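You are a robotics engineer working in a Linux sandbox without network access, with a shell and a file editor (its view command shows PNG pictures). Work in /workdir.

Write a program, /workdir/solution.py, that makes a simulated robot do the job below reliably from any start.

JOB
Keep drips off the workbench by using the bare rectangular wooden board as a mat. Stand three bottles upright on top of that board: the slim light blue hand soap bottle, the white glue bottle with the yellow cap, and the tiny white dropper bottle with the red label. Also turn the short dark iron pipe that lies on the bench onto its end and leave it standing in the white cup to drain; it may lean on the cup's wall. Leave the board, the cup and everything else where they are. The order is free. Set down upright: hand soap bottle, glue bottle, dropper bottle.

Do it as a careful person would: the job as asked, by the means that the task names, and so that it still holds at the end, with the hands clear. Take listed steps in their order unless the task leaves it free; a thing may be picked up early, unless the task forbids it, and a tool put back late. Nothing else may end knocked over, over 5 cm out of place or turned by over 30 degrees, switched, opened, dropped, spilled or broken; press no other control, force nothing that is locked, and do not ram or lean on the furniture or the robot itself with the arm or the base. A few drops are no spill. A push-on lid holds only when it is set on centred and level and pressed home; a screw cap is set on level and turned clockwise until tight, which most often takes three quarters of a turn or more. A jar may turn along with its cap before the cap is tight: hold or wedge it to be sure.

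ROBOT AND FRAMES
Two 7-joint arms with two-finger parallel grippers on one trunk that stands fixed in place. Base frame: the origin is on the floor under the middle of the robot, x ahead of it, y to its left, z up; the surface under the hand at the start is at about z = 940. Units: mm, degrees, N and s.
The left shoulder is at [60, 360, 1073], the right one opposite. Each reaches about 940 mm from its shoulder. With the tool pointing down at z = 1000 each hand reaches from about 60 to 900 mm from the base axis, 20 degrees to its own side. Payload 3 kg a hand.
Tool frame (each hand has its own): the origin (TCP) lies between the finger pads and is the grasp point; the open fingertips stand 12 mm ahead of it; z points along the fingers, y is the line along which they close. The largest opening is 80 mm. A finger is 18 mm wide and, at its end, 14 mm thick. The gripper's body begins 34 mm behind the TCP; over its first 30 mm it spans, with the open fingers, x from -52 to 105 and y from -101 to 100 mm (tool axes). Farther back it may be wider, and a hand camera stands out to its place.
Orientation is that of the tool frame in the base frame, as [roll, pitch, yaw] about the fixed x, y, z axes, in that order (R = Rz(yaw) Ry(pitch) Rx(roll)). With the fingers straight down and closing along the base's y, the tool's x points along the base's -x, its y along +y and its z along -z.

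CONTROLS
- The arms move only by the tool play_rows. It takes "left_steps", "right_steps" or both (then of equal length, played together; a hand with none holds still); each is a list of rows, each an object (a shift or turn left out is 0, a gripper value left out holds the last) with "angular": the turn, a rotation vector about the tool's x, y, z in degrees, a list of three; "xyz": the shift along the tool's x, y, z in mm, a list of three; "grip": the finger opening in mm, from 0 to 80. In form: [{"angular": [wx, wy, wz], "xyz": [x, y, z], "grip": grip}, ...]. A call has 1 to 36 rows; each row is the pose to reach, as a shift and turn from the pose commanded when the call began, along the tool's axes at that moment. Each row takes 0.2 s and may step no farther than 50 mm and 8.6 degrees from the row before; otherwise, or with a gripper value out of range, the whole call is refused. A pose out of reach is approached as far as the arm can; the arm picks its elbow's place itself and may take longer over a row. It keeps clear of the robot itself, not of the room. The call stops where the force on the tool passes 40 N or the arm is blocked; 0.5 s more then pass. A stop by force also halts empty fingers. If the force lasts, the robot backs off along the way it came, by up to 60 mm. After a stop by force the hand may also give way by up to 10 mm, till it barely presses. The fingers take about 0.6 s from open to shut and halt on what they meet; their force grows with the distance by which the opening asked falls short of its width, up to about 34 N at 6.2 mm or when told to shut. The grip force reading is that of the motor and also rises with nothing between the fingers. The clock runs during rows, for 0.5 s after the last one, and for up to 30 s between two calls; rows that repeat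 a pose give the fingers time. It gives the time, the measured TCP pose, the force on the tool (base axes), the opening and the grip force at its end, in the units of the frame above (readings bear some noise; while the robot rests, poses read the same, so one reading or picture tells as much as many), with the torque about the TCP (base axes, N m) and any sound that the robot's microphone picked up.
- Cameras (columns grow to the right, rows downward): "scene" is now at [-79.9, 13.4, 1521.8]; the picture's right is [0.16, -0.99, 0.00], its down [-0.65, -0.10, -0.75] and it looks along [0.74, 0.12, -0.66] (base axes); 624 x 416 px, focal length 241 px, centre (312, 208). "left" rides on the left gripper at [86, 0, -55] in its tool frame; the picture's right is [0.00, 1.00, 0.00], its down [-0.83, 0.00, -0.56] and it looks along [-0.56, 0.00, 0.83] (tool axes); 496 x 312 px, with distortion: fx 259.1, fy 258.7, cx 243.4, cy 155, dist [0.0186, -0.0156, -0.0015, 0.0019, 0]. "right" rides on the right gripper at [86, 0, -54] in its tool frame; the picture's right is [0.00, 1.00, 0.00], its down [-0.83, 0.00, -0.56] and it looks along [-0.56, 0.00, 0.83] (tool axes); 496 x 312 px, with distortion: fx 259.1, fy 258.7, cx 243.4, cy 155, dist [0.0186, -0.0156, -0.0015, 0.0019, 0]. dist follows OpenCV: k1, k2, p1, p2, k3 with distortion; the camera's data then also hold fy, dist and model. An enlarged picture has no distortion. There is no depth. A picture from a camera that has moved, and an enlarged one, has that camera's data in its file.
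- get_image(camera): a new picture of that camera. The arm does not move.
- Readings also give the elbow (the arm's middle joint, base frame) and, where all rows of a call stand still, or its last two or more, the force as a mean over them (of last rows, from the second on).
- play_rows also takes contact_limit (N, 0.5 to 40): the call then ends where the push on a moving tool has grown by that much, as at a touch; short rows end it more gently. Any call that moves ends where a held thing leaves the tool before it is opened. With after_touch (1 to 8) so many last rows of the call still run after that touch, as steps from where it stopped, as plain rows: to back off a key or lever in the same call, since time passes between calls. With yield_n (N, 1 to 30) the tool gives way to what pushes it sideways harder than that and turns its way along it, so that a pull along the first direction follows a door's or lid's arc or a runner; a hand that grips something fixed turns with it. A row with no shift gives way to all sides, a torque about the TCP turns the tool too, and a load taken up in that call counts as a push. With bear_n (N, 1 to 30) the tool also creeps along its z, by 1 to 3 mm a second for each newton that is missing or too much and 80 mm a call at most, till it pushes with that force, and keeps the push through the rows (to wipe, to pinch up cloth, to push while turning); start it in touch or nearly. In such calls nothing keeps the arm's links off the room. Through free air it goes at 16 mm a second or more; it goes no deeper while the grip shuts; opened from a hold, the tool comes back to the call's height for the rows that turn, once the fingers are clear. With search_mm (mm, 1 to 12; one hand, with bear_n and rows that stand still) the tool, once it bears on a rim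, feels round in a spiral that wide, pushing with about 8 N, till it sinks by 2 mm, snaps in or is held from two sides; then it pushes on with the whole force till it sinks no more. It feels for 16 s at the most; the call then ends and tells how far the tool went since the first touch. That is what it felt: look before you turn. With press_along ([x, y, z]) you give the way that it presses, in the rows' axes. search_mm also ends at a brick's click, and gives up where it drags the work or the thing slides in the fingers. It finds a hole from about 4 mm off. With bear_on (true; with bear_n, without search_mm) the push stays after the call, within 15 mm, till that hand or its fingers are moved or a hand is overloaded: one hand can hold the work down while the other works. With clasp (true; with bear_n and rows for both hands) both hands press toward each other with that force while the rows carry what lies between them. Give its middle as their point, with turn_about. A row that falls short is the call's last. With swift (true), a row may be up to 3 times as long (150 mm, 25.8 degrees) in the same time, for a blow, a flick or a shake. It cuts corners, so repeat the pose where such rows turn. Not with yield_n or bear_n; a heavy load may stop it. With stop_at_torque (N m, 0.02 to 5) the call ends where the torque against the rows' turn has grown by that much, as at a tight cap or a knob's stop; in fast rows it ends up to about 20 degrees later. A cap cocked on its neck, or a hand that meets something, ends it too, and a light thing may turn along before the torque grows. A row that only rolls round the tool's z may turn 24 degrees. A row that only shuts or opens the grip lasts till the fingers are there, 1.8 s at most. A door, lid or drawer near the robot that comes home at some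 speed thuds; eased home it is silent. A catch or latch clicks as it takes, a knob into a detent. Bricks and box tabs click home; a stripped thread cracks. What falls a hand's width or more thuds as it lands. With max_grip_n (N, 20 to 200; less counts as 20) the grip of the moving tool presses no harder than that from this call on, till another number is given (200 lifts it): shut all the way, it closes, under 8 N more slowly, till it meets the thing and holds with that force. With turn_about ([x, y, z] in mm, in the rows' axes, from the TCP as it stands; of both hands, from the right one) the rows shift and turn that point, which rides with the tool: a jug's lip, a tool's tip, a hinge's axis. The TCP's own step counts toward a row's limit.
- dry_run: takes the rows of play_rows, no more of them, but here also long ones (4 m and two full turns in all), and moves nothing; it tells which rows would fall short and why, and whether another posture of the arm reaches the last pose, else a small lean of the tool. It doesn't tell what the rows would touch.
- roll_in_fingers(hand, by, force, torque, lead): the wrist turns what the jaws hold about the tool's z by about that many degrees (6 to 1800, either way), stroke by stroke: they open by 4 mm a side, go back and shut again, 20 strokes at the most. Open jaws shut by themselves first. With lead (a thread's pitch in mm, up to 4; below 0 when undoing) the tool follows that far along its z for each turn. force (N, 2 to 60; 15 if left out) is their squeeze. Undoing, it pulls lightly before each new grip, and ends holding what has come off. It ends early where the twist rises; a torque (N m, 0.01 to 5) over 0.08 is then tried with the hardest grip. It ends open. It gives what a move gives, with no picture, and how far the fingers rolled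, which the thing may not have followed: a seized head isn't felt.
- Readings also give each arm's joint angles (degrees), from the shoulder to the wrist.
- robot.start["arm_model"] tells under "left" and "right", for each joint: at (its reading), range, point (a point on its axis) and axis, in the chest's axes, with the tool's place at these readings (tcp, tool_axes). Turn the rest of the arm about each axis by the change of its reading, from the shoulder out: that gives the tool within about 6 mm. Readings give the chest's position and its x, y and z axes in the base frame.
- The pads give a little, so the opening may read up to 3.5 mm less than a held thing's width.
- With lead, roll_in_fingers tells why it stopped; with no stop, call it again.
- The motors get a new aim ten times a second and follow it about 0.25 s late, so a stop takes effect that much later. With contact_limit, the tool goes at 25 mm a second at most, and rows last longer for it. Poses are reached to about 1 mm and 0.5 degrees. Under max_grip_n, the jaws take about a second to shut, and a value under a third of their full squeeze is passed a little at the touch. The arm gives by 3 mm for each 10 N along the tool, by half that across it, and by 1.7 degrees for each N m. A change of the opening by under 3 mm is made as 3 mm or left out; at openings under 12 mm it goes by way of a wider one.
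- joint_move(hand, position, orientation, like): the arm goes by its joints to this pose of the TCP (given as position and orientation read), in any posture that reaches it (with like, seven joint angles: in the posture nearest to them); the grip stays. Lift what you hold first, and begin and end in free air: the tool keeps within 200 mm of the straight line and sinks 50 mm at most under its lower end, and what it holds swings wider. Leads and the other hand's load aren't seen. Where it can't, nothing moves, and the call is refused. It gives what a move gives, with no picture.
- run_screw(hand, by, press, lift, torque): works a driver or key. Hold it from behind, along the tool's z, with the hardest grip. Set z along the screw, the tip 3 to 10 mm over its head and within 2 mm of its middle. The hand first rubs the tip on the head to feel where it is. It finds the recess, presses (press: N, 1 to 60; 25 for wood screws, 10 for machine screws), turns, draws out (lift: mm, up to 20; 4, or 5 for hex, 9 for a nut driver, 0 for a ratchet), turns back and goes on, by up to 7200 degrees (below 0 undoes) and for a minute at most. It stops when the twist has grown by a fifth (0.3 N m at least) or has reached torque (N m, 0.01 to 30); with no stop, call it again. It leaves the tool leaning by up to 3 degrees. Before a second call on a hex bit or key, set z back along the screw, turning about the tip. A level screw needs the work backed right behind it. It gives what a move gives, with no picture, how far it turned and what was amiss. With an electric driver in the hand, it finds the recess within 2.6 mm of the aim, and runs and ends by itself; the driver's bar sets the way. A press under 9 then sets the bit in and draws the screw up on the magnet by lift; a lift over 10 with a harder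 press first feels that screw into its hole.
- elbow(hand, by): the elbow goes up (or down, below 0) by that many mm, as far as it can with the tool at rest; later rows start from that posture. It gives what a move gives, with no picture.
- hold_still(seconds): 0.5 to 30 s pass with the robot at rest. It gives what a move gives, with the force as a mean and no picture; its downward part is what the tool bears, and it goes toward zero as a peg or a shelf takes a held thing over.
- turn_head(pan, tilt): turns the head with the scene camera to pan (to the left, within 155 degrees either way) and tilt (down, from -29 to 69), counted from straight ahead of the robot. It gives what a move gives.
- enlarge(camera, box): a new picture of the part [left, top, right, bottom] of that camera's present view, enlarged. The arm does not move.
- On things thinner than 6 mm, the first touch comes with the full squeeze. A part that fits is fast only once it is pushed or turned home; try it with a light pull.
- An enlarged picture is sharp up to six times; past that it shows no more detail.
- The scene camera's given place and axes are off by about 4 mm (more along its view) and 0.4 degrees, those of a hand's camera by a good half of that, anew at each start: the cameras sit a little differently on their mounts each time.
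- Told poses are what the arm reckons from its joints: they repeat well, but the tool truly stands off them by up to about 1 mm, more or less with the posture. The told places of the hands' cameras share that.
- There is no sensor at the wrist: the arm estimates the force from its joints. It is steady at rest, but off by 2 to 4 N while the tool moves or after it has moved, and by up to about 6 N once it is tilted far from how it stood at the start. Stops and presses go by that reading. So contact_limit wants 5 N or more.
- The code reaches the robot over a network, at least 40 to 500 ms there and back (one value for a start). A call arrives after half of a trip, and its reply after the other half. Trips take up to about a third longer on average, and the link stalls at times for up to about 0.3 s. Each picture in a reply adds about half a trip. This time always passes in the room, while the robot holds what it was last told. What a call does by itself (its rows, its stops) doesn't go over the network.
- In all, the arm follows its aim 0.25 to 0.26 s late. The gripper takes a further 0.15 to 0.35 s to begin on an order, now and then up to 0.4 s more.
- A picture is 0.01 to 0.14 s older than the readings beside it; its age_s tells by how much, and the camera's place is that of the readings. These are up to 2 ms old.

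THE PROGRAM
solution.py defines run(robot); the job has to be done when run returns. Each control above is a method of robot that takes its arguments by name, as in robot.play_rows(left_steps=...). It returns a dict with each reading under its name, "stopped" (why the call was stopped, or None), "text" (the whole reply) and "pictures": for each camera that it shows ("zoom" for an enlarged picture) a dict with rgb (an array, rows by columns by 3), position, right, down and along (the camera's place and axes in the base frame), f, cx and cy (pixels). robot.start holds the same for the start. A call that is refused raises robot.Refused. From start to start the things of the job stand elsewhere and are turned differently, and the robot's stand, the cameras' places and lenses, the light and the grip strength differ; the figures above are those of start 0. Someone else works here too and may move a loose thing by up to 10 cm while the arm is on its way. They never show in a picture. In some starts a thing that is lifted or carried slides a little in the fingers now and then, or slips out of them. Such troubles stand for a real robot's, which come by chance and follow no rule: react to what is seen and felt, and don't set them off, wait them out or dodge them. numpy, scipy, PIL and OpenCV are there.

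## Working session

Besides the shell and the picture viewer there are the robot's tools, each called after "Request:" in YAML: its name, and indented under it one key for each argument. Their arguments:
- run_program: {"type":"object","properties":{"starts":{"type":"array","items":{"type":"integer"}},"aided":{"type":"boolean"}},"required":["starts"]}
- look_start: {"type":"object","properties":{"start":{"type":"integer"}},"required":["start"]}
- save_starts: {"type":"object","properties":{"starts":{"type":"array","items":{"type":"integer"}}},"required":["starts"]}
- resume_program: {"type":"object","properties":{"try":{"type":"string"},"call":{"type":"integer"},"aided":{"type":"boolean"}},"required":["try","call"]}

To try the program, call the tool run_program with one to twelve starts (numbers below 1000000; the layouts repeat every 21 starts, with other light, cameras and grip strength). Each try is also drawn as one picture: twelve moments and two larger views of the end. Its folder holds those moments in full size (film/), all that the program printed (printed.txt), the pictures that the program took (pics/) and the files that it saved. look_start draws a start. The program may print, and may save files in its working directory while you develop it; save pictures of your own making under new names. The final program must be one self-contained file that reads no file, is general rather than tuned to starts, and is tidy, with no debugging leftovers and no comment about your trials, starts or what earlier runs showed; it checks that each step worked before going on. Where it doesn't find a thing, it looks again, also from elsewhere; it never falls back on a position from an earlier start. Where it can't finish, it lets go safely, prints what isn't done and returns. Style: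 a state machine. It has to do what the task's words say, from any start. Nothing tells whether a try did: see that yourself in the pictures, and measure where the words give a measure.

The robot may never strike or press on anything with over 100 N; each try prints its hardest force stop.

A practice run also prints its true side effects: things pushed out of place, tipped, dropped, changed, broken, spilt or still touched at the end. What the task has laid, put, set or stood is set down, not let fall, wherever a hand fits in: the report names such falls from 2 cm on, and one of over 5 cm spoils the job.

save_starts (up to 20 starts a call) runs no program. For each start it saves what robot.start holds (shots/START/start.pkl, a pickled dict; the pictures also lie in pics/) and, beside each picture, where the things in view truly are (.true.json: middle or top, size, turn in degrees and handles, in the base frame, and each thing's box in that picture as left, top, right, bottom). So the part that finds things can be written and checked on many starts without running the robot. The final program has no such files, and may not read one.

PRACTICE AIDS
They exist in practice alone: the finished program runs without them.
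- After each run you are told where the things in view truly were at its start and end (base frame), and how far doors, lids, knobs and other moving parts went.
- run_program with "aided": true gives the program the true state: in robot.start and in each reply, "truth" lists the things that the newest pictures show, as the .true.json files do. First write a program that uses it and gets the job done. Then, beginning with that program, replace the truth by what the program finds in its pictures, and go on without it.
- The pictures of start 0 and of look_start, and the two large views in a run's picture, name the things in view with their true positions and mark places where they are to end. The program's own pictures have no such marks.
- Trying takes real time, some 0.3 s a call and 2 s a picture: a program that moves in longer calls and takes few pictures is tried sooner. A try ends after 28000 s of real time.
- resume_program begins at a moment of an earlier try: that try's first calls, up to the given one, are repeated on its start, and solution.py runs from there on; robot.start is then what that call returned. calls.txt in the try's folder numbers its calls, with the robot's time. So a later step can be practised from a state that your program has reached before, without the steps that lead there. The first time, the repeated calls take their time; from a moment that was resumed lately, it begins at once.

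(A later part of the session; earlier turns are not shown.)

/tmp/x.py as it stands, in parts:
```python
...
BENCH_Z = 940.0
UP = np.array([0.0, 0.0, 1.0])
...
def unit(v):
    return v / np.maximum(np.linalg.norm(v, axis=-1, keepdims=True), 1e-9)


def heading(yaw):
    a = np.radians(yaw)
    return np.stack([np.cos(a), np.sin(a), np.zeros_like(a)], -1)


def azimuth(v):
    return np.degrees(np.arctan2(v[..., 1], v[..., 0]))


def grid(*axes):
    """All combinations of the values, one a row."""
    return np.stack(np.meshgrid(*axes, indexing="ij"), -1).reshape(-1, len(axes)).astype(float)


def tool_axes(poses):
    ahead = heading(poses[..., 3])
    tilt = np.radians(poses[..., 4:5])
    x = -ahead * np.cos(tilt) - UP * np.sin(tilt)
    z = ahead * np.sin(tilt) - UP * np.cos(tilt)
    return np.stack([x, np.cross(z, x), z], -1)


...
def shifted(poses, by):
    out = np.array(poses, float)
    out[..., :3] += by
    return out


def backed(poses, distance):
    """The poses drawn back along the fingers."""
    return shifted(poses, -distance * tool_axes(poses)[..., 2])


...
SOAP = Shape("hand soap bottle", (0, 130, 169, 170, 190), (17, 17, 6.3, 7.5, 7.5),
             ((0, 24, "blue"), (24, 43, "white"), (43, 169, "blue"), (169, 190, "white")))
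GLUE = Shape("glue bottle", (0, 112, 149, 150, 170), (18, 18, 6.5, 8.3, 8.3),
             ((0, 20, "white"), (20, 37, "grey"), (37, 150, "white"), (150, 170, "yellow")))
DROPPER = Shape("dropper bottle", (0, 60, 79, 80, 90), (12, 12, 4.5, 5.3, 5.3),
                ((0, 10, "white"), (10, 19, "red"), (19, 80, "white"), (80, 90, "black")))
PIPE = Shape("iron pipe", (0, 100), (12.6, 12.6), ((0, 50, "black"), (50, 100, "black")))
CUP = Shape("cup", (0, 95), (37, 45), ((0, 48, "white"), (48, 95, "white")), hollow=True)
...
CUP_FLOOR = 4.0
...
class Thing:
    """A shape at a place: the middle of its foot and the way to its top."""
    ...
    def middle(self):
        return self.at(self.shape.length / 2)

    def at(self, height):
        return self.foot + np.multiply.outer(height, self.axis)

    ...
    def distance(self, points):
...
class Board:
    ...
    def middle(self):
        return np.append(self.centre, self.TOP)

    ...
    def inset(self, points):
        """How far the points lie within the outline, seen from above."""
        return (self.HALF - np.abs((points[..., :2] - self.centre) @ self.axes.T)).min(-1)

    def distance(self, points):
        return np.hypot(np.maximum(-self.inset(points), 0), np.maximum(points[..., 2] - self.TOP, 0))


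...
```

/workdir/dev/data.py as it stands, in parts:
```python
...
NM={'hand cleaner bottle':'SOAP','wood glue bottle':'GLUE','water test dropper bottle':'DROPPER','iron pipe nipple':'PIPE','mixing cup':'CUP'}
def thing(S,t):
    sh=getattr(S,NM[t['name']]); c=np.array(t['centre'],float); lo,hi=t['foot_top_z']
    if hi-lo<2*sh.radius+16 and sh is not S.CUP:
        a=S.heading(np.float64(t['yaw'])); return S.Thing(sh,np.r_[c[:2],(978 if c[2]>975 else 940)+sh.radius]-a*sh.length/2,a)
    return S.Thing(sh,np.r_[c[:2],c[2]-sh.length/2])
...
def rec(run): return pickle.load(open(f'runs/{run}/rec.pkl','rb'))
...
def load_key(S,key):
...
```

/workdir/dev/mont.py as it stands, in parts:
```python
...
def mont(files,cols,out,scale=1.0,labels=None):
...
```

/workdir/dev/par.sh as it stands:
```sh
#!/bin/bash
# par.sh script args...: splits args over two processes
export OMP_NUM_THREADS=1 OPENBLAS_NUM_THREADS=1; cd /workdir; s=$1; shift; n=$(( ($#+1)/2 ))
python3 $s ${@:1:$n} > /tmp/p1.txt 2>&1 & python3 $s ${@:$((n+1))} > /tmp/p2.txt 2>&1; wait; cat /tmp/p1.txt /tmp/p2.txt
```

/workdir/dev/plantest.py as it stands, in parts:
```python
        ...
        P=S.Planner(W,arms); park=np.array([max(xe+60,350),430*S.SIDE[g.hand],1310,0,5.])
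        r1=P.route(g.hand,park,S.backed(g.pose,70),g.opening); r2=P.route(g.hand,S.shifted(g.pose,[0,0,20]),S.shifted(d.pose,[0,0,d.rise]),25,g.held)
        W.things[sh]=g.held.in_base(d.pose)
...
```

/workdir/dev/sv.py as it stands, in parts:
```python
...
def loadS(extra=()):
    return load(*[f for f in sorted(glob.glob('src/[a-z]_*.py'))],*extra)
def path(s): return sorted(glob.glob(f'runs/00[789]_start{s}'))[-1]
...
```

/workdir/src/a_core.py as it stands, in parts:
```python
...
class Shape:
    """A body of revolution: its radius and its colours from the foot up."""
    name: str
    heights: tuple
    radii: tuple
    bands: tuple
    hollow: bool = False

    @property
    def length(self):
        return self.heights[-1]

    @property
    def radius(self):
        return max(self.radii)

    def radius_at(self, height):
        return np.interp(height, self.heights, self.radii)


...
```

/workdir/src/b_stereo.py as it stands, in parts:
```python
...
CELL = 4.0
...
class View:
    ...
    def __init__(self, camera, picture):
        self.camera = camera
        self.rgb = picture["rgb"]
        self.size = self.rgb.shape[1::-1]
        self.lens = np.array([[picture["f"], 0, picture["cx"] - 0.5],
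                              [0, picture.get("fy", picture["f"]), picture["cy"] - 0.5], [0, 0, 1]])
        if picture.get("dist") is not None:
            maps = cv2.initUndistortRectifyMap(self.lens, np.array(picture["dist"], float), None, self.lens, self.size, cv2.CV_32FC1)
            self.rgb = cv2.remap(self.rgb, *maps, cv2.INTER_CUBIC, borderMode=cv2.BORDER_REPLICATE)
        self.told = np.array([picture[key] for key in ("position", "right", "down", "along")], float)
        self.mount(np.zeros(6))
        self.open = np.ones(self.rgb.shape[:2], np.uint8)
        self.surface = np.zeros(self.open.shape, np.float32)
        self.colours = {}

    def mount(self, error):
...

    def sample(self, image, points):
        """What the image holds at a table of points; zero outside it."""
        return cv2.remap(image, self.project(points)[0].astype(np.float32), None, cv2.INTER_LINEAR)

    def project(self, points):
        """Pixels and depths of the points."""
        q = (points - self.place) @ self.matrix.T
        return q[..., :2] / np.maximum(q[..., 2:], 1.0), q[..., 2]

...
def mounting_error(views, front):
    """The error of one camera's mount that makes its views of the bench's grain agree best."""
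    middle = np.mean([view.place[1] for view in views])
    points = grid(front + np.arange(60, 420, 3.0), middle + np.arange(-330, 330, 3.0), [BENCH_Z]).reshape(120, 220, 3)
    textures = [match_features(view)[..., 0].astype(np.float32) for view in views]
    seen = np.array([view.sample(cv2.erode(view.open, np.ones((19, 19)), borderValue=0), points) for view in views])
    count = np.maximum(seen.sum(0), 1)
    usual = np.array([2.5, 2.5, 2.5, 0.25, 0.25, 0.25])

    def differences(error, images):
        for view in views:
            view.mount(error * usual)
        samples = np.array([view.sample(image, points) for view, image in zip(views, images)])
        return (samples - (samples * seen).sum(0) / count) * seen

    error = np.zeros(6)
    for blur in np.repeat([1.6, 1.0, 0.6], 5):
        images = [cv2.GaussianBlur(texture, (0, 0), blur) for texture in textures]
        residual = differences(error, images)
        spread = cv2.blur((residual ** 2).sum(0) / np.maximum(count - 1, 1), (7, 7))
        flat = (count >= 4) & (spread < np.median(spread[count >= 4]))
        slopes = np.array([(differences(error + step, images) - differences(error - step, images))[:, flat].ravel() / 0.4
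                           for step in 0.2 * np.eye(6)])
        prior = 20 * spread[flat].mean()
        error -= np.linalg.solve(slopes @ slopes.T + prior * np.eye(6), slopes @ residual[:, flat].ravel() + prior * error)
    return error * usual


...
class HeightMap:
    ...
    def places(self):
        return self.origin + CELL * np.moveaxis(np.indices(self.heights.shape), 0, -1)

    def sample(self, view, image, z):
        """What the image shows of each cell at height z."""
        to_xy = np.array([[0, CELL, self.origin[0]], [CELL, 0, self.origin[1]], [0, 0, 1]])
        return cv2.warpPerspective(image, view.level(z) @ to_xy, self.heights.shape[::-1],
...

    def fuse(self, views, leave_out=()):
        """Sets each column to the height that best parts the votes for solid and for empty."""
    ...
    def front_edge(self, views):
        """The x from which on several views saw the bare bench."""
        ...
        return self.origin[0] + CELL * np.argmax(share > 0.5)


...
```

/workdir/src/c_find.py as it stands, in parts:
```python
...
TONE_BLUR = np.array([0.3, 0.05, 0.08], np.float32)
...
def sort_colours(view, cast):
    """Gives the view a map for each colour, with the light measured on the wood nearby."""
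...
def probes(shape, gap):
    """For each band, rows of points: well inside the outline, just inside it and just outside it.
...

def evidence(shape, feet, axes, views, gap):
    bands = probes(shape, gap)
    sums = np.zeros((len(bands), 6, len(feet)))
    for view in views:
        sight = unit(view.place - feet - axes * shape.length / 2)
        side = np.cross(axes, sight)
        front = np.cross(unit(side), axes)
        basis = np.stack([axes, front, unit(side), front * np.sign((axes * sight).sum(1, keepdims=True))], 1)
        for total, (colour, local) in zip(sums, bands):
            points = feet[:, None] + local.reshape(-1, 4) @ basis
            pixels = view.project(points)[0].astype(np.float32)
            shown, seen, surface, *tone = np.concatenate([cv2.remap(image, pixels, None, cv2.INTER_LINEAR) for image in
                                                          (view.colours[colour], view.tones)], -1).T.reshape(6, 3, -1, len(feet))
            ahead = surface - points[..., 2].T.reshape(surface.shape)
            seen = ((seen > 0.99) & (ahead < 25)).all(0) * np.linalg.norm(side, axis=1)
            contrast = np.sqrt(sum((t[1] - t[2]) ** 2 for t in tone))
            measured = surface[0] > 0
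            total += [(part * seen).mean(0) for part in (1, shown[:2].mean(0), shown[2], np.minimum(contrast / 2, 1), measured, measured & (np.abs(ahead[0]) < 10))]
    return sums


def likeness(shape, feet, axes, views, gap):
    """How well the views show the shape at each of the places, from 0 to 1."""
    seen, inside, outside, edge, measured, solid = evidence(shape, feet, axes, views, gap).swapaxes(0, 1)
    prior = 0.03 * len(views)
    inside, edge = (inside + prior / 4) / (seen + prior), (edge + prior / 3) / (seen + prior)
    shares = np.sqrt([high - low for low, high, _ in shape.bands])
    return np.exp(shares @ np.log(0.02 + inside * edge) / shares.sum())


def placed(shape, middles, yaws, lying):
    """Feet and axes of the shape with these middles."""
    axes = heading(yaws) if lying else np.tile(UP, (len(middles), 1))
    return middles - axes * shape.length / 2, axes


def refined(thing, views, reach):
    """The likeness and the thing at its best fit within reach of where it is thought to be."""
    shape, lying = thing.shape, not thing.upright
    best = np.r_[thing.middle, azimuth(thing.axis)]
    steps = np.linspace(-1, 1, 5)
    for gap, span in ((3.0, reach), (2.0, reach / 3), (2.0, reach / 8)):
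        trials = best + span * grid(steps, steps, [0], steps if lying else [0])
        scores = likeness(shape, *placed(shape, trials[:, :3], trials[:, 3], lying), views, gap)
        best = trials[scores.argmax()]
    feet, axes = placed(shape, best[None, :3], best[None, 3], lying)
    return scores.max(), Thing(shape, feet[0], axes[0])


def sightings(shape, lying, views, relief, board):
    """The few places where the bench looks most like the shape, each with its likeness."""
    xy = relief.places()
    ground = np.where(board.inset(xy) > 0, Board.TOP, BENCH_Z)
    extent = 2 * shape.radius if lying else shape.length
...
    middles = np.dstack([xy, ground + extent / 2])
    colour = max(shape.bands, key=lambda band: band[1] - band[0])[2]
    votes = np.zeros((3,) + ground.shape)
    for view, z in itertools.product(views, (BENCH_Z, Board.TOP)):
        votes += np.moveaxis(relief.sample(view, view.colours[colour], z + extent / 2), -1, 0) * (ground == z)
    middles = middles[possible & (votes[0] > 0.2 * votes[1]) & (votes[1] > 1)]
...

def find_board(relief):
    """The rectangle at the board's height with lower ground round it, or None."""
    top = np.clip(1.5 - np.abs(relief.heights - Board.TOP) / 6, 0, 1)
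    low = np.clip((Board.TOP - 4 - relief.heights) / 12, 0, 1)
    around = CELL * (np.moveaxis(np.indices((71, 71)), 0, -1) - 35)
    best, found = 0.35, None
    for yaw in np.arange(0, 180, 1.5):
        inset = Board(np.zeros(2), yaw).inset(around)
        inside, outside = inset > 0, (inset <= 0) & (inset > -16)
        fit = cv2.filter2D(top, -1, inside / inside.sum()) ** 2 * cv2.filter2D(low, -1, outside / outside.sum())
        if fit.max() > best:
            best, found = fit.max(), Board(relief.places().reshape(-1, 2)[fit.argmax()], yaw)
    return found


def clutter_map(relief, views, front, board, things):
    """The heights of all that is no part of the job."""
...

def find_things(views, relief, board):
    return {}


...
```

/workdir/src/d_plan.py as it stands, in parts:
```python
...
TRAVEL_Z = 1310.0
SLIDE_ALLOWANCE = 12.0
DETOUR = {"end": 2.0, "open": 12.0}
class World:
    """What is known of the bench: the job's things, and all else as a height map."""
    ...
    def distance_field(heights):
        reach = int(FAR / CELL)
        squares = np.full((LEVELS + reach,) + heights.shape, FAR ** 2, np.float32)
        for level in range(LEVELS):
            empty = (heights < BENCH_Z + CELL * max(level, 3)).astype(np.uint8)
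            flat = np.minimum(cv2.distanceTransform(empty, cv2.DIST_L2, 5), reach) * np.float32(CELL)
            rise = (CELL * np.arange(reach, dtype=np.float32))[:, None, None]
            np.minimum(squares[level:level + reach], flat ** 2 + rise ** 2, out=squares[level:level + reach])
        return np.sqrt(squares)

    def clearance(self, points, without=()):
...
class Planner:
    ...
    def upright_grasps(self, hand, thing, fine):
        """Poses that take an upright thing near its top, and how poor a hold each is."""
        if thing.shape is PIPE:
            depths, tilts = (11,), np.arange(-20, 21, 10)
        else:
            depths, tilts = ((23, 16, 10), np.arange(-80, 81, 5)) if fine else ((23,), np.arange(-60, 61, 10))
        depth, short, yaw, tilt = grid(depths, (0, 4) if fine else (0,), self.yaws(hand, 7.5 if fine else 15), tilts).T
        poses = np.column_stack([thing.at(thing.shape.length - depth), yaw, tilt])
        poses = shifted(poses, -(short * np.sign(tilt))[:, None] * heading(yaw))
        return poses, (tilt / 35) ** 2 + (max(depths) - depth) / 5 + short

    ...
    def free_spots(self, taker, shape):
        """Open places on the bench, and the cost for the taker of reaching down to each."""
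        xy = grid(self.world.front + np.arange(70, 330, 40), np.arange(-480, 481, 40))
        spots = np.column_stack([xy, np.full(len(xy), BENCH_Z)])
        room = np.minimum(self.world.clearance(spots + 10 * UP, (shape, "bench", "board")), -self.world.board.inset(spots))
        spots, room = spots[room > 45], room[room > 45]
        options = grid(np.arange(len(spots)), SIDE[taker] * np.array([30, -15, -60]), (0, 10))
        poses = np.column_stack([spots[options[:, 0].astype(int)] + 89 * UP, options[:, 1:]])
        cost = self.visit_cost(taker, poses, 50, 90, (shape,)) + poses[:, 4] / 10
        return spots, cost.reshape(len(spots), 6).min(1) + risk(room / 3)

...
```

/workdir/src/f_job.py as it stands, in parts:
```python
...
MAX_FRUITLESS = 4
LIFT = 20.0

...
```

```bash
cd /workdir; export OMP_NUM_THREADS=1 OPENBLAS_NUM_THREADS=1
python3 - <<'E'
p='src/c_find.py'; s=open(p).read()
old=s[s.index("def evidence("):s.index("def find_board(")]
new='''def likeness(shape, feet, axes, views, gap):
    """How well the views show the shape at each of the places, from 0 to 1.

    Each band must have its colour, end at an edge and not go on beyond it; the stereo must find a surface there.
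    """
    bands = probes(shape, gap)
    sums = np.zeros((len(bands), 6, len(feet)))
    for view in views:
        sight = unit(view.place - feet - axes * shape.length / 2)
        side = np.cross(axes, sight)
        front = np.cross(unit(side), axes)
        basis = np.stack([axes, front, unit(side), front * np.sign((axes * sight).sum(1, keepdims=True))], 1)
        for total, (colour, local) in zip(sums, bands):
            points = feet[:, None] + local.reshape(-1, 4) @ basis
            samples = view.sample((view.colours[colour], view.tones), points)
            shown, seen, surface, *tone = samples.T.reshape(6, 3, -1, len(feet))
            ahead = surface - points[..., 2].T.reshape(surface.shape)
            weight = ((seen > 0.99) & (ahead < 25)).all(0) * np.linalg.norm(side, axis=1)
            contrast = np.minimum(np.sqrt(sum((part[1] - part[2]) ** 2 for part in tone)) / 2, 1)
            parts = (1, shown[:2].mean(0), contrast, shown[2], surface[0] > 0, np.abs(ahead[0]) < 10)
            total += [(part * weight).mean(0) for part in parts]
    seen, inside, edge, beyond, measured, solid = sums.swapaxes(0, 1)
    prior = 0.03 * len(views)
    inside, edge, beyond = ((part + prior * usual) / (seen + prior) for part, usual in ((inside, 0.25), (edge, 0.3), (beyond, 0.25)))
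    shares = np.sqrt([high - low for low, high, _ in shape.bands])
    shares /= shares.sum()
    looks = np.exp(shares @ np.log((0.02 + inside) * (0.02 + edge) * (1 - 0.9 * beyond) ** 2))
    return looks * np.sqrt((shares @ solid + prior / 2) / (shares @ measured + prior))


def placed(shape, middles, yaws, lying):
    """Feet and axes of the shape with these middles."""
    axes = heading(yaws) if lying else np.tile(UP, (len(middles), 1))
    return middles - axes * shape.length / 2, axes


def refined(thing, views, reach):
    """The likeness and the thing at its best fit within reach of where it is thought to be."""
    shape, lying = thing.shape, not thing.upright
    best = np.r_[thing.middle, azimuth(thing.axis)]
    steps = np.linspace(-1, 1, 5)
    for gap, span in ((4.0, reach), (2.5, reach / 3), (2.0, reach / 8)):
        trials = best + span * grid(steps, steps, [0], steps if lying else [0])
        best = trials[likeness(shape, *placed(shape, trials[:, :3], trials[:, 3], lying), views, gap).argmax()]
    feet, axes = placed(shape, best[None, :3], best[None, 3], lying)
    return likeness(shape, feet, axes, views, 4.0)[0], Thing(shape, feet[0], axes[0])


def sightings(shape, lying, views, relief, front, board):
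    """The few places within reach where the bench looks most like the shape, each with its likeness."""
    xy = relief.places()
    ground = np.where(board.inset(xy) > 0, Board.TOP, BENCH_Z)
    extent = 2 * shape.radius if lying else shape.length
    rise = (ndimage.maximum_filter(relief.heights, int(2.5 * shape.radius / CELL)) - ground) / extent
    possible = (rise > 0.2) & (relief.heights < ground + extent + 30) & (np.indices(ground.shape).sum(0) % 2 == 0)
    possible &= (xy[..., 0] > front) & (xy[..., 0] < front + 460) & (np.abs(xy[..., 1]) < 620)
    colour = max(shape.bands, key=lambda band: band[1] - band[0])[2]
    votes = np.zeros((3,) + ground.shape)
    for view, z in itertools.product(views, (BENCH_Z, Board.TOP)):
        votes += np.moveaxis(relief.sample(view, view.colours[colour], z + extent / 2), -1, 0) * (ground == z)
    middles = np.dstack([xy, ground + extent / 2])[possible & (votes[1] > 1) & (shape.hollow | (votes[0] > 0.2 * votes[1]))]
    if not len(middles):
        return []
    yaws = np.arange(0, 180 if shape is PIPE else 360, 15.0) if lying else np.zeros(1)
    scores = np.array([likeness(shape, *placed(shape, middles, np.full(len(middles), yaw), lying), views[::1 + lying], 5.0)
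                       for yaw in yaws])
    found = []
    for _ in range(3):
        turn, index = np.unravel_index(scores.argmax(), scores.shape)
        feet, axes = placed(shape, middles[[index]], yaws[[turn]], lying)
        found.append(refined(Thing(shape, feet[0], axes[0]), views, 6))
        scores[:, np.linalg.norm(middles - middles[index], axis=1) < 40] = -1
    return found


def pipe_in(cup, views):
    """The likeness and the best fit of the pipe standing or leaning in the cup."""
    ways = grid(*[np.linspace(-18, 18, 7)] * 2, *[np.linspace(-0.6, 0.6, 13)] * 2)
    feet, axes = cup.at(CUP_FLOOR) + np.pad(ways[:, :2], ((0, 0), (0, 1))), unit(np.column_stack([ways[:, 2:], np.ones(len(ways))]))
    fits = np.linalg.norm((feet + 85 * axes - cup.foot)[:, :2], axis=1) < CUP.radius - 8
    scores = likeness(PIPE, feet[fits], axes[fits], views, 4.0)
    return scores.max(), Thing(PIPE, feet[fits][scores.argmax()], axes[fits][scores.argmax()])


'''
s=s.replace(old,new)
open(p,'w').write(s)
p='src/b_stereo.py'; s=open(p).read()
s=s.replace('''    def sample(self, image, points):
        """What the image holds at a table of points; zero outside it."""
        return cv2.remap(image, self.project(points)[0].astype(np.float32), None, cv2.INTER_LINEAR)
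''','''    def sample(self, images, points):
        """What the images hold at a table of points, channel upon channel; zero outside them."""
        pixels = self.project(points)[0].astype(np.float32)
        return np.dstack([cv2.remap(image, pixels, None, cv2.INTER_LINEAR) for image in images])
''')
s=s.replace("view.sample(cv2.erode(view.open, np.ones((19, 19)), borderValue=0), points) for","view.sample([cv2.erode(view.open, np.ones((19, 19)), borderValue=0)], points)[..., 0] for")
s=s.replace("view.sample(image, points) for view, image in zip","view.sample([image], points)[..., 0] for view, image in zip")
s=s.replace("        self.colours = {}\n","        self.tones, self.colours = None, {}\n")
open(p,'w').write(s)
E
cat > dev/findtest.py <<'E'
import sys; sys.path.insert(0,'dev')
from data import *
S=loadS(); np.set_printoptions(precision=1,suppress=True)
for s in sys.argv[1:]:
    V,T,near,b,th,casts=load_key(S,s); ax,ay=T["drain auger box"]["centre"][:2]
    M=S.HeightMap(np.array([near,-700.]),np.zeros((170,350),'f4')); M.fuse(V); fr=M.front_edge(V)
    out=f'{s[-9:]:4s}'; t=time.time()
    for sh in (S.SOAP,S.GLUE,S.DROPPER,S.PIPE,S.CUP):
        tr=th[sh]
        F=sorted([f for ly in ((False,True) if sh is not S.CUP else (False,)) for f in S.sightings(sh,ly,V,M,fr,b)],key=lambda f:-f[0])
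        good=[f for f in F if np.linalg.norm(f[1].middle-tr.middle)<12]; bad=[f for f in F if np.linalg.norm(f[1].middle-tr.middle)>=12 and (sh is S.CUP or np.linalg.norm((f[1].middle-th[S.CUP].middle)[:2])>50)]
        e=good[0][1].middle-tr.middle if good else [0,0]
        out+=f' |{sh.name[:1]} '+(f'{100*good[0][0]:.0f} e{np.hypot(*e[:2]):.0f}' if good else f'MISS{100*S.refined(tr,V,6)[0]:.0f}')
        if good and not tr.upright: out+=f' a{(S.azimuth(good[0][1].axis)-S.azimuth(tr.axis)+90)%180-90:.0f}'
        if bad: out+=f' ({100*bad[0][0]:.0f}'+(f'{"U" if bad[0][1].upright else "L"} {bad[0][1].middle[0]-ax+801:.0f},{bad[0][1].middle[1]-ay-36:.0f}' if bad[0][0]>0.24 else '')+')'
    sc,p=S.pipe_in(th[S.CUP],V)
    print(out,f'| in {100*sc:.0f} z{p.axis[2]:.2f}',f'{time.time()-t:.0f}s',flush=True)
E
dev/par.sh dev/findtest.py $(for i in $(seq 0 20); do echo s$i; done) 010_start0:{4,6} 010_start4:{2,3,5,8}
```

```text
s0   |h 36 e2 (12) |g 45 e2 (14) |d 56 e2 (21) |i 79 e1 a0 (32L 817,95) |c 45 e1 (16) | in 11 z0.83 14s
s1   |h 73 e2 (9) |g 66 e2 (14) |d 60 e1 (25L 741,530) |i 60 e2 a0 (25U 750,553) |c 36 e4 (17) | in 14 z0.85 16s
s2   |h 66 e4 (9) |g 58 e3 (13) |d 53 e3 (23) |i 71 e2 a-0 (19) |c 41 e2 (18) | in 10 z0.86 16s
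s3   |h 75 e5 (9) |g 63 e3 (12) |d 63 e4 (22) |i 79 e4 a1 (28L 822,100) |c 37 e0 (18) | in 11 z0.85 16s
s4   |h 46 e2 (13) |g 32 e1 (13) |d 59 e2 (22) |i 63 e1 a0 (27L 820,98) |c 45 e3 (18) | in 13 z0.88 14s
s5   |h 74 e4 (10) |g 68 e5 (14) |d 56 e2 (22) |i 66 e4 a-1 (19) |c 47 e5 (19) | in 13 z0.85 17s
s6   |h 61 e2 (9) |g 57 e1 (12) |d 45 e3 (20) |i 68 e3 a0 (34L 817,94) |c 48 e3 (18) | in 11 z0.94 14s
s7   |h 45 e3 (9) |g 74 e2 (13) |d 57 e1 (22) |i 61 e5 a-0 (32L 820,94) |c 44 e3 (18) | in 11 z0.86 16s
s8   |h 69 e3 (9) |g 62 e1 (13) |d 62 e4 (18) |i 67 e3 a-1 (34L 817,92) |c 37 e4 (18) | in 12 z0.84 16s
s9   |h 51 e2 (10) |g 75 e1 (12) |d 66 e2 (23) |i 71 e1 a0 (29L 819,97) |c 54 e4 (18) | in 6 z0.85 17s
s10  |h 66 e4 (10) |g 53 e4 (12) |d 38 e2 (21) |i 60 e4 a0 (27L 818,97) |c 33 e4 (16) | in 13 z0.85 15s
s11  |h 26 e2 (9) |g 69 e1 (14) |d 63 e2 (22) |i 60 e3 a1 (29L 817,96) |c 35 e1 (19) | in 15 z0.85 14s
s12  |h 64 e4 (11) |g 56 e0 (12) |d 24 e5 (19) |i 63 e3 a1 (31L 773,-123) |c 27 e5 (14) | in 11 z0.83 14s
s13  |h 66 e1 (10) |g 23 e3 (13) |d 59 e3 (21) |i 62 e2 a-0 (32L 814,98) |c 46 e4 (17) | in 14 z0.86 14s
s14  |h 34 e2 (8) |g 61 e3 (12) |d 46 e1 (20) |i 63 e1 a0 (32L 817,95) |c 44 e2 (18) | in 9 z0.89 14s
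s15  |h 75 e2 (10) |g 72 e6 (11) |d 53 e3 (21) |i 60 e3 a0 (26U 753,555) |c 26 e6 (16) | in 13 z0.85 16s
s16  |h 43 e1 (12) |g 76 e2 (14) |d 62 e2 (21) |i 58 e2 a-1 (24U 753,557) |c 51 e2 (20) | in 10 z0.92 16s
s17  |h 69 e1 (10) |g 42 e1 (13) |d 52 e1 (20) |i 71 e0 a0 (26L 821,96) |c 30 e3 (17) | in 10 z0.86 17s
s18  |h 69 e1 (8) |g 68 e2 (12) |d 74 e0 (20) |i 72 e1 a1 (31L 817,96) |c 41 e2 (17) | in 11 z0.88 15s
s19  |h 62 e3 (10) |g 64 e1 (14) |d 59 e2 (21) |i 57 e3 a1 (33L 817,96) |c 43 e2 (15) | in 13 z0.83 15s
s20  |h 59 e2 (10) |g 61 e1 (13) |d 67 e1 (25L 744,531) |i 70 e1 a0 (29U 756,557) |c 31 e4 (16) | in 14 z0.83 15s
_start0:4 |h 35 e3 (9) |g 46 e1 (11) |d 64 e2 (17) |i 75 e3 a0 (25U 755,552) |c 37 e3 (16) | in 11 z0.83 14s
_start0:6 |h 54 e3 (10) |g 63 e3 (11) |d 65 e3 (17) |i 67 e3 a0 (33L 804,92) |c 43 e1 (16) | in 11 z0.86 16s
_start4:2 |h 46 e2 (11) |g 29 e0 (13) |d 62 e1 (20) |i 50 e1 (30L 820,97) |c 45 e1 (19) | in 12 z0.88 14s
_start4:3 |h 46 e1 (11) |g 28 e1 (14) |d 60 e1 (21) |i MISS6 (32L 820,96) |c 44 e1 (17) | in 11 z0.94 14s
_start4:5 |h 45 e2 (11) |g 74 e1 (17) |d 70 e1 (20) |i MISS7 (33L 819,96) |c 50 e1 (18) | in 11 z0.91 13s
_start4:8 |h 62 e0 (10) |g 75 e1 (13) |d 69 e1 (22) |i MISS8 (27L 821,98) |c 49 e2 (16) | in 10 z0.92 15s
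```

```bash
cd /workdir; cat > dev/t5.py <<'E'
import sys; sys.path.insert(0,'dev')
from data import *
S=loadS(); np.set_printoptions(precision=1,suppress=True)
for s in sys.argv[1:]:
    V,T,near,b,th,casts=load_key(S,s); cup=S.refined(th[S.CUP],V,6)[1]
    g=S.grid(np.arange(-36,37,3),np.arange(-36,37,3),[88,96,103]); g=g[np.hypot(g[:,0],g[:,1])<36]; P=(cup.foot+g)[None]
    rim=(cup.at(95)+45*S.heading(np.arange(0,360,5.)))[None]
    L=[];B=[]
    for v in V:
        x=v.sample((v.colours['black'],v.tones),P)[0]; r=v.sample((v.colours['black'],v.tones),rim)[0]
        if (x[:,1]>.99).all() and np.percentile(x[:,2],90)<1070: L.append((x[:,3]-np.percentile(r[r[:,1]>.99,3],75))*.3); B.append(x[:,0])
    L=np.array(L); B=np.array(B)
    print(f'{s[-9:]} n{len(L)} mean {L.mean(0).min():.2f} q75 {np.percentile(L,75,axis=0).min():.2f} blk {B.mean(0).max():.2f}',end=' | ')
E
dev/par.sh dev/t5.py $(for i in $(seq 0 20); do echo s$i; done) 010_start0:{4,6} 010_start4:{2,3,4,5,8}
```

```text
s0 n12 mean -1.08 q75 -0.94 blk 0.96 | s1 n9 mean -1.40 q75 -1.28 blk 1.00 | s2 n10 mean -1.27 q75 -1.13 blk 0.90 | s3 n9 mean -1.37 q75 -1.20 blk 0.94 | s4 n9 mean -1.30 q75 -1.18 blk 1.00 | s5 n11 mean -1.46 q75 -1.32 blk 1.00 | s6 n9 mean -1.32 q75 -1.15 blk 0.91 | s7 n11 mean -1.08 q75 -0.92 blk 0.91 | s8 n12 mean -0.92 q75 -0.62 blk 0.80 | s9 n12 mean -0.98 q75 -0.68 blk 0.71 | s10 n11 mean -1.44 q75 -1.26 blk 1.00 | s11 n9 mean -1.30 q75 -1.15 blk 1.00 | s12 n3 mean -1.17 q75 -1.07 blk 1.00 | s13 n8 mean -1.35 q75 -1.11 blk 1.00 | s14 n11 mean -1.14 q75 -0.69 blk 0.80 | s15 n8 mean -1.27 q75 -1.09 blk 1.00 | s16 n10 mean -1.25 q75 -1.08 blk 0.83 | s17 n10 mean -1.26 q75 -0.90 blk 1.00 | s18 n12 mean -1.33 q75 -1.14 blk 1.00 | s19 n8 mean -1.32 q75 -1.13 blk 1.00 | s20 n6 mean -1.19 q75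 -0.98 blk 1.00 | _start0:4 n10 mean -1.01 q75 -0.94 blk 0.91 | _start0:6 n11 mean -1.24 q75 -1.26 blk 0.91 | _start4:2 n11 mean -1.29 q75 -1.20 blk 1.00 | _start4:3 n12 mean -2.30 q75 -2.26 blk 1.00 | _start4:4 n12 mean -2.29 q75 -2.21 blk 1.00 | _start4:5 n12 mean -2.32 q75 -2.28 blk 1.00 | _start4:8 n12 mean -2.41 q75 -2.30 blk 1.00 | 
```

```bash
cd /workdir; export OMP_NUM_THREADS=1 OPENBLAS_NUM_THREADS=1; cat > dev/looktest.py <<'E'
import sys; sys.path.insert(0,'dev')
from data import *
from crops import crops
S=loadS(); np.set_printoptions(precision=1,suppress=True); ims=[]
rng=np.random.default_rng(0)
for run in sys.argv[1:]:
    R=rec(run); E=R['rec']
    for i,e in enumerate(E):
        if e[0]!='align': continue
        v,rig=view(S,R,e); S.sort_colours(v,R['casts'][e[1]])
        th=[thing(S,t) for n,t in e[4].items() if n in NM and n!='mixing cup']
        ahead=S.backed(rig.poses[e[1]],-70)[:3]; tr=min(th,key=lambda t:t.distance(ahead))
        sc,t=S.refined(S.Thing(tr.shape,tr.foot+[3,-3,0],tr.axis),[v],9)
        bad=[S.refined(S.Thing(tr.shape,tr.foot+d*S.heading(a),tr.axis),[v],9)[0] for d in (30,60) for a in np.arange(0,360,45.)]
        print(run,tr.shape.name[:4],f'tilt {rig.poses[e[1]][4]:.0f} score {sc:.2f} err',((t.middle-tr.middle)@S.tool_axes(rig.poses[e[1]]*[1,1,1,1,0]))[:2],f'{(S.azimuth(t.axis)-S.azimuth(tr.axis)+90)%180-90:.1f} bad {max(bad):.2f}')
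        im=v.rgb[...,::-1].copy()
        for q in v.project(t.points())[0]: cv2.circle(im,tuple(np.rint(q).astype(int)),1,(0,255,0),-1)
        ims.append(im)
mont(ims[:16],4,'dev/m1.png',0.75)
E
python3 dev/looktest.py 010_start0 010_start4
```

```text
010_start0 iron tilt -40 score 0.37 err [ 1.3 -1.9] -1.5 bad 0.29
010_start0 iron tilt -40 score 0.38 err [ 0.  -1.8] -1.5 bad 0.31
010_start0 drop tilt -0 score 0.57 err [-0.6 -2.4] 0.0 bad 0.07
010_start0 glue tilt 0 score 0.48 err [-0.6  0.6] 0.0 bad 0.11
010_start0 hand tilt 40 score 0.10 err [ 1.9 -3.4] 0.0 bad 0.10
010_start4 iron tilt 25 score 0.57 err [-0.6 -1. ] 0.4 bad 0.27
010_start4 iron tilt 0 score 0.56 err [-0.   1.1] 0.0 bad 0.24
010_start4 drop tilt -0 score 0.58 err [-0.9 -0.9] 0.0 bad 0.08
010_start4 glue tilt -60 score 0.17 err [10.5  2.1] 0.0 bad 0.18
010_start4 hand tilt 55 score 0.09 err [ 7.8 -0.7] 0.0 bad 0.10
010_start4 hand tilt 55 score 0.10 err [1.6 0. ] 0.0 bad 0.10
010_start4 hand tilt 55 score 0.09 err [-1.1 -1.1] 0.0 bad 0.09
```

View /workdir/dev/m1.png

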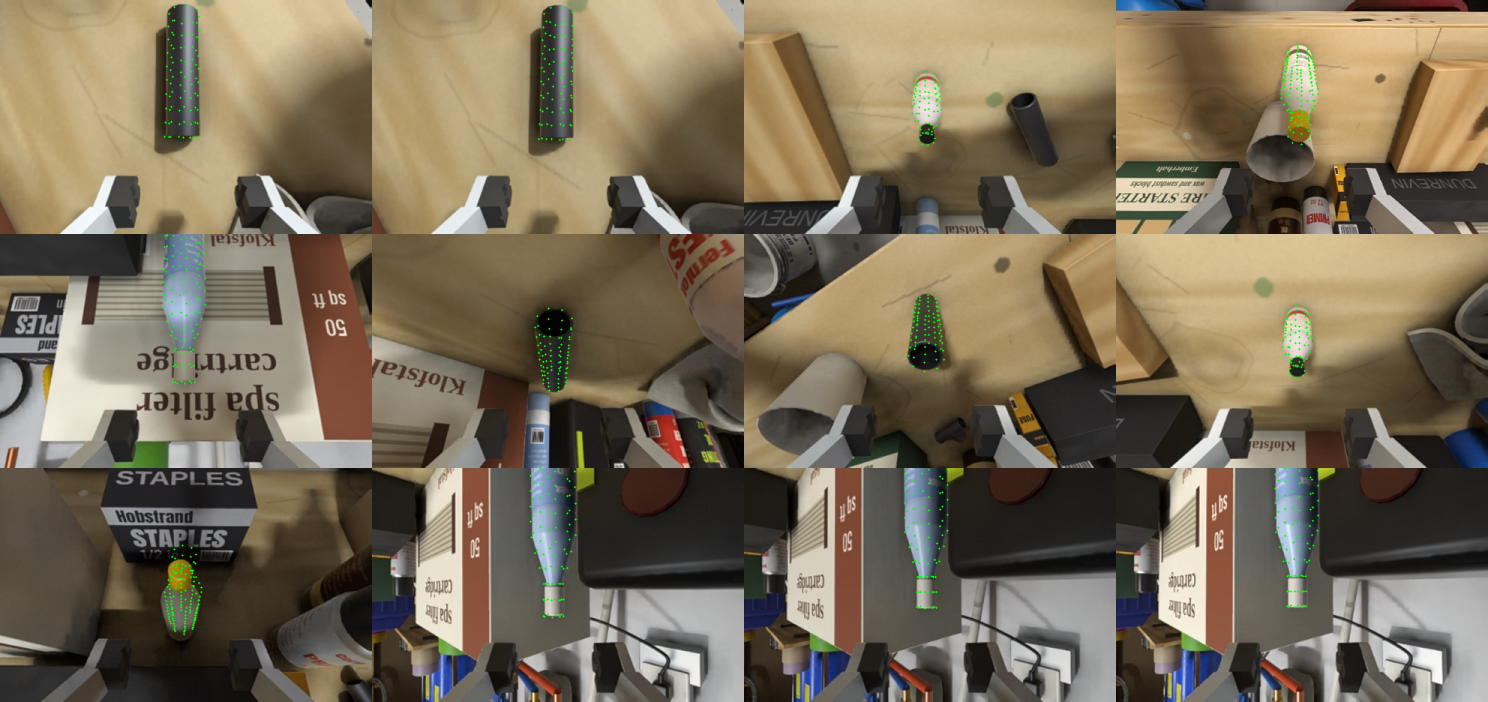

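```bash
cd /workdir; export OMP_NUM_THREADS=1 OPENBLAS_NUM_THREADS=1
python3 - <<'E'
p='src/c_find.py'; s=open(p).read()
s=s.replace('''def likeness(shape, feet, axes, views, gap):
    """How well the views show the shape at each of the places, from 0 to 1.

    Each band must have its colour, end at an edge and not go on beyond it; the stereo must find a surface there.
    """
''','''def evidence(shape, feet, axes, views, gap):
    """For each band and place: how like the shape it looks, how much was seen, and how solid the stereo found it.

    A band must have its colour, end at an edge and not go on beyond it.
    """
''')
old=s[s.index("    shares = np.sqrt([high - low for low"):s.index("def placed(")]
new='''    return (0.02 + inside) * (0.02 + edge) * (1 - 0.9 * beyond) ** 2, seen, (solid + prior / 2) / (measured + prior)


def likeness(shape, feet, axes, views, gap):
    """From 0 to 1, how well a survey shows all of the shape at each of the places."""
    looks, _, solid = evidence(shape, feet, axes, views, gap)
    return np.exp(shape.shares @ np.log(looks)) * np.sqrt(shape.shares @ solid)


'''
s=s.replace(old,new)
old=s[s.index("def pipe_in("):s.index("def find_board(")]
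new='''def holds_pipe(cup, views):
    """Whether something in the cup's mouth is as dark as the pipe's bore from all sides."""
    mouth = grid(np.arange(-36, 37, 3), np.arange(-36, 37, 3), (92, 98, 103))
    mouth = cup.foot + mouth[np.hypot(mouth[:, 0], mouth[:, 1]) < 36]
    rim = cup.at(CUP.length) + CUP.radius * heading(np.arange(0, 360, 5.0))
    shades = []
    for view in views:
        _, seen, surface, light = view.sample((view.colours["black"], view.tones), np.concatenate([rim, mouth])[None])[0, :, :4].T
        if (seen > 0.99).all() and np.percentile(surface, 90) < BENCH_Z + 130:
            shades.append(TONE_BLUR[0] * (light[len(rim):] - np.percentile(light[:len(rim)], 75)))
    return bool(shades) and np.mean(shades, 0).min() < -1.75


def seen_close(thing, view, across):
    """The thing as one close view shows it, shifted only across the view; None if it is not there."""
    shape, lying = thing.shape, not thing.upright

    def best_of(trials, gap):
        middles = thing.middle + trials[:, :1] * across + trials[:, 1:2] * np.cross(across, UP)
        feet, axes = placed(shape, middles, azimuth(thing.axis) + trials[:, 2], lying)
        looks, seen, _ = evidence(shape, feet, axes, [view], gap)
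        scores = shape.shares @ (looks * seen) / (shape.shares @ seen + 0.02) * (1 - np.hypot(*trials.T[:2]) / 150)
        return scores.max(), trials[scores.argmax()], Thing(shape, feet[scores.argmax()], axes[scores.argmax()])

    score, rough, _ = best_of(grid(np.arange(-42, 43, 3), np.arange(-42, 43, 3), [0]), 3.5)
    _, fine, seen = best_of(rough + grid(np.arange(-3, 3.1, 0.5), (-2, 0, 2), np.arange(-6, 7, 1.5) if lying else [0]), 1.8)
    seen.foot -= fine[1] * np.cross(across, UP)
    return score, fine, seen


'''
s=s.replace(old,new)
open(p,'w').write(s)
p='src/a_core.py'; s=open(p).read()
s=s.replace('''    def radius_at(self, height):''','''    @property
    def shares(self):
        """How much each band counts in telling the shape."""
        roots = np.sqrt([high - low for low, high, _ in self.bands])
        return roots / roots.sum()

    def radius_at(self, height):''')
open(p,'w').write(s)
p='dev/looktest.py'; s=open(p).read()
a=s.index("        sc,t=S.refined"); b=s.index("        im=v.rgb")
s=s[:a]+'''        ac=S.tool_axes(rig.poses[e[1]])[:,1]; f=lambda d: S.seen_close(S.Thing(tr.shape,tr.foot+d,tr.axis),v,ac)
        sc,fine,t=f(0); sc2,fine2,_=f(4*ac+4*np.cross(ac,S.UP))
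        bad=[f(d*S.heading(a+S.azimuth(ac))) for d in (25,50,90) for a in np.arange(0,360,45.)]
        bad=[b[0] for b in bad if np.hypot(*b[1][:2])<13]
        print(run,tr.shape.name[:4],f'tilt {rig.poses[e[1]][4]:.0f} score {sc:.2f}',fine,f'{sc2:.2f}',fine2+[4,4,0],'bad',np.round(np.array(bad)*100))
'''+s[b:]
open(p,'w').write(s)
E
python3 dev/looktest.py 010_start0 010_start4
```

```text
010_start0 iron tilt -40 score 0.59 [-1.5 -2.   0. ] 0.51 [-2.  -1.  -1.5] bad [37.]
010_start0 iron tilt -40 score 0.59 [-2.   0.  -1.5] 0.54 [-2.  -1.  -1.5] bad [36.]
010_start0 drop tilt -0 score 0.78 [-2.5  0.   0. ] 0.77 [-2.5  1.   0. ] bad []
010_start0 glue tilt 0 score 0.67 [0.5 0.  0. ] 0.63 [ 0.5 -1.   0. ] bad [22.]
010_start0 hand tilt 40 score 0.60 [-3.5  1.   0. ] 0.61 [-3.  2.  0.] bad [60. 25.]
010_start4 iron tilt 25 score 0.78 [-0.5  2.   0. ] 0.72 [-0.5  1.   0. ] bad [37.]
010_start4 iron tilt 0 score 0.75 [1. 0. 0.] 0.72 [ 1. -1.  0.] bad [36.]
010_start4 drop tilt -0 score 0.78 [-1.  0.  0.] 0.76 [-1.  1.  0.] bad []
010_start4 glue tilt -60 score 0.49 [-0.5 -1.   0. ] 0.44 [-0.5  0.   0. ] bad [26.]
010_start4 hand tilt 55 score 0.49 [-0.5 -7.   0. ] 0.49 [-0.5 -4.   0. ] bad [ 4.  3. 16.]
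010_start4 hand tilt 55 score 0.56 [-0.5  0.   0. ] 0.55 [-0.5  1.   0. ] bad [4.]
010_start4 hand tilt 55 score 0.48 [-1.  4.  0.] 0.50 [-1.  3.  0.] bad []
```

```bash
cd /workdir; export OMP_NUM_THREADS=1 OPENBLAS_NUM_THREADS=1
python3 - <<'E'
p='src/c_find.py'; s=open(p).read()
old=s[s.index("def seen_close("):s.index("def find_board(")]
new='''def best_fit(shape, feet, axes, changes, view, gap):
    """Which of the places one close view bears out best, and how well; a change of place costs a little."""
    looks, seen, _ = evidence(shape, feet, axes, [view], gap)
    scores = shape.shares @ (looks * seen) / (shape.shares @ seen + 0.02) * (1 - changes / 150)
    return scores.argmax(), scores.max()


def seen_close(thing, view, across):
    """The thing as one close view shows it, shifted only across the view; None if it is not there."""
    shape, lying, along = thing.shape, not thing.upright, np.cross(across, UP)

    def best_of(trials, gap):
        middles = thing.middle + trials[:, :2] @ np.array([across, along])
        feet, axes = placed(shape, middles, azimuth(thing.axis) + trials[:, 2], lying)
        index, score = best_fit(shape, feet, axes, np.hypot(*trials.T[:2]), view, gap)
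        return score, trials[index], Thing(shape, feet[index] - trials[index, 1] * along, axes[index])

    score, rough, _ = best_of(grid(np.arange(-42, 43, 3), np.arange(-42, 43, 3), [0]), 3.5)
    if score < 0.35 or np.linalg.norm(rough) > 13:
        return None
    turns = np.arange(-6, 7, 1.5) if lying else [0]
    return best_of(rough + grid(np.arange(-3, 3.1, 0.5), (-2, 0, 2), turns), 1.8)[2]


'''
s=s.replace(old,new)
old=s[s.index("def find_things("):]
new='''def find_things(views, relief, front, board, expected):
    """The job's things by their shapes; a sighting counts for more where the thing is expected."""
    things = {}
    for shape in (CUP, SOAP, GLUE, DROPPER, PIPE):
        found = [sighting for lying in (False, True)[:2 - shape.hollow]
                 for sighting in sightings(shape, lying, views, relief, front, board)]
        if shape in expected:
            score, thing = refined(expected[shape], views, 9)
            found.append((1.3 * score, thing))
        found = [(score / (0.4 if shape is PIPE else 0.2 if thing.upright else 0.3), thing) for score, thing in found
                 if all(other.distance(thing.middle) > 8 and not encloses(other, thing) for other in things.values())]
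        score, thing = max(found, key=lambda sighting: sighting[0], default=(0, None))
        if score > 1:
            things[shape] = thing
    if PIPE not in things and CUP in things and PIPE in expected and holds_pipe(things[CUP], views):
        things[PIPE] = Thing(PIPE, things[CUP].at(CUP_FLOOR))
    return things


def encloses(cup, thing):
    return cup.shape is CUP and np.linalg.norm((thing.middle - cup.foot)[:2]) < CUP.radius


def read_bench(views, near, expected):
    """The world as a survey shows it, or None without the board."""
    relief = HeightMap(np.array([near, -700.0]), np.zeros((170, 350), np.float32))
    relief.fuse(views)
    front, board = relief.front_edge(views), find_board(relief)
    if board is None:
        return None
    things = find_things(views, relief, front, board, expected)
    return World(clutter_map(relief, views, front, board, things.values()), front, board, things)

'''
s=s.replace(old,new)
open(p,'w').write(s)

p='src/d_plan.py'; s=open(p).read()
s=s.replace("SLIDE_ALLOWANCE = 12.0","SLIDE_ALLOWANCE = 24.0")
s=s.replace('''        return np.sqrt(squares)
''','''        # The tops of the tallest things are out of sight: take them to go on upward, a little wider.
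        tall = ndimage.binary_opening(heights > BENCH_Z + 200, np.ones((3, 3)))
        flat = np.maximum(cv2.distanceTransform(np.uint8(~tall), cv2.DIST_L2, 5) * CELL - 15, 0)
        below = np.maximum(250 - CELL * np.arange(len(squares), dtype=np.float32), 0)[:, None, None]
        return np.sqrt(np.minimum(squares, flat ** 2 + below ** 2))
''')
s=s.replace("depths, tilts = (11,), np.arange(-20, 21, 10)","depths, tilts = (19,), np.arange(-20, 21, 10)")
s=s.replace("((23, 16, 10), np.arange(-80, 81, 5)) if fine else ((23,), np.arange(-60, 61, 10))","((25, 18, 11), np.arange(-80, 81, 5)) if fine else ((25,), np.arange(-60, 61, 10))")
s=s.replace("spots[options[:, 0].astype(int)] + 89 * UP","spots[options[:, 0].astype(int)] + 81 * UP")
open(p,'w').write(s)
p='dev/plantest.py'; s=open(p).read()
s=s.replace("S.shifted(g.pose,[0,0,20])","S.shifted(g.pose,[0,0,S.LIFT])")
open(p,'w').write(s)
E
sed -i 's/^LIFT = 20.0/LIFT = 34.0/' src/f_job.py
timeout 570 dev/par.sh dev/plantest.py 4 13 12 17 19 1 10 14
```

```text
4: iron>end l 10+7 y42 t25>-65 h88| iron>cup r 2+12 y-45 t0>0 h154| drop>board l 2+1 y0 t0>-0 h94| glue>board r 16+3 y188 t-65>-65 h154| STUCK ['hand soap bottle'] 39s
13: drop>board l 3+2 y-30 t10>10 h94| glue>board r 9+2 y150 t-60>-60 h154| hand>board l 2+5 y0 t10>10 NOROUTE(True, True, False)| iron>end l 13+6 y-5 t15>-75 h46| iron>cup r 2+14 y45 t10>10 h154| 97s
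12: glue>board r 6+2 y-60 t10>10 NOROUTE(True, True, False)| drop>board l 8+5 y-30 t0>-0 h94| hand>board l 2+12 y0 t0>-0 NOROUTE(True, True, False)| iron>end l 18+6 y29 t20>-70 h74| iron>cup r 2+16 y-0 t-10>-10 h154| 129s
17: drop>board l 2+1 y0 t0>-0 h94| glue>board r 4+2 y-0 t30>30 h94| hand>board l 3+5 y0 t20>20 NOROUTE(True, True, False)| iron>end l 12+8 y-17 t15>-75 NOROUTE(True, False, True)| iron>cup r 2+12 y15 t0>0 h154| 70s
19: drop>board l 3+1 y-60 t0>-0 h94| glue>board r 2+1 y-15 t10>10 NOROUTE(True, True, False)| hand>board l 2+4 y0 t0>-0 NOROUTE(True, True, False)| iron>end l 18+5 y-59 t25>-65 h114| iron>cup r 2+12 y-0 t0>-0 h154| 45s
1: drop>board l 3+1 y-30 t0>-0 h94| iron>end l 13+5 y-96 t-45>45 h47| iron>cup r 2+12 y15 t0>0 h154| glue>board r 2+1 y-15 t0>-0 NOROUTE(True, True, False)| hand>board l 3+4 y0 t10>10 NOROUTE(True, True, False)| 75s
10: iron>end l 9+6 y64 t-35>55 h83| iron>cup r 2+12 y-0 t0>0 h154| drop>board l 12+1 y-15 t30>30 h94| glue>board r 4+1 y-0 t30>30 h94| hand>board l 3+3 y0 t10>10 NOROUTE(True, True, False)| 42s
14: iron>end l 9+5 y-12 t30>-60 h47| iron>cup r 2+12 y-0 t0>-0 h154| drop>board l 2+1 y0 t0>-0 h94| glue>board r 2+1 y-0 t0>-0 NOROUTE(True, True, False)| hand>board l 6+3 y0 t40>40 h78| 37s
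```

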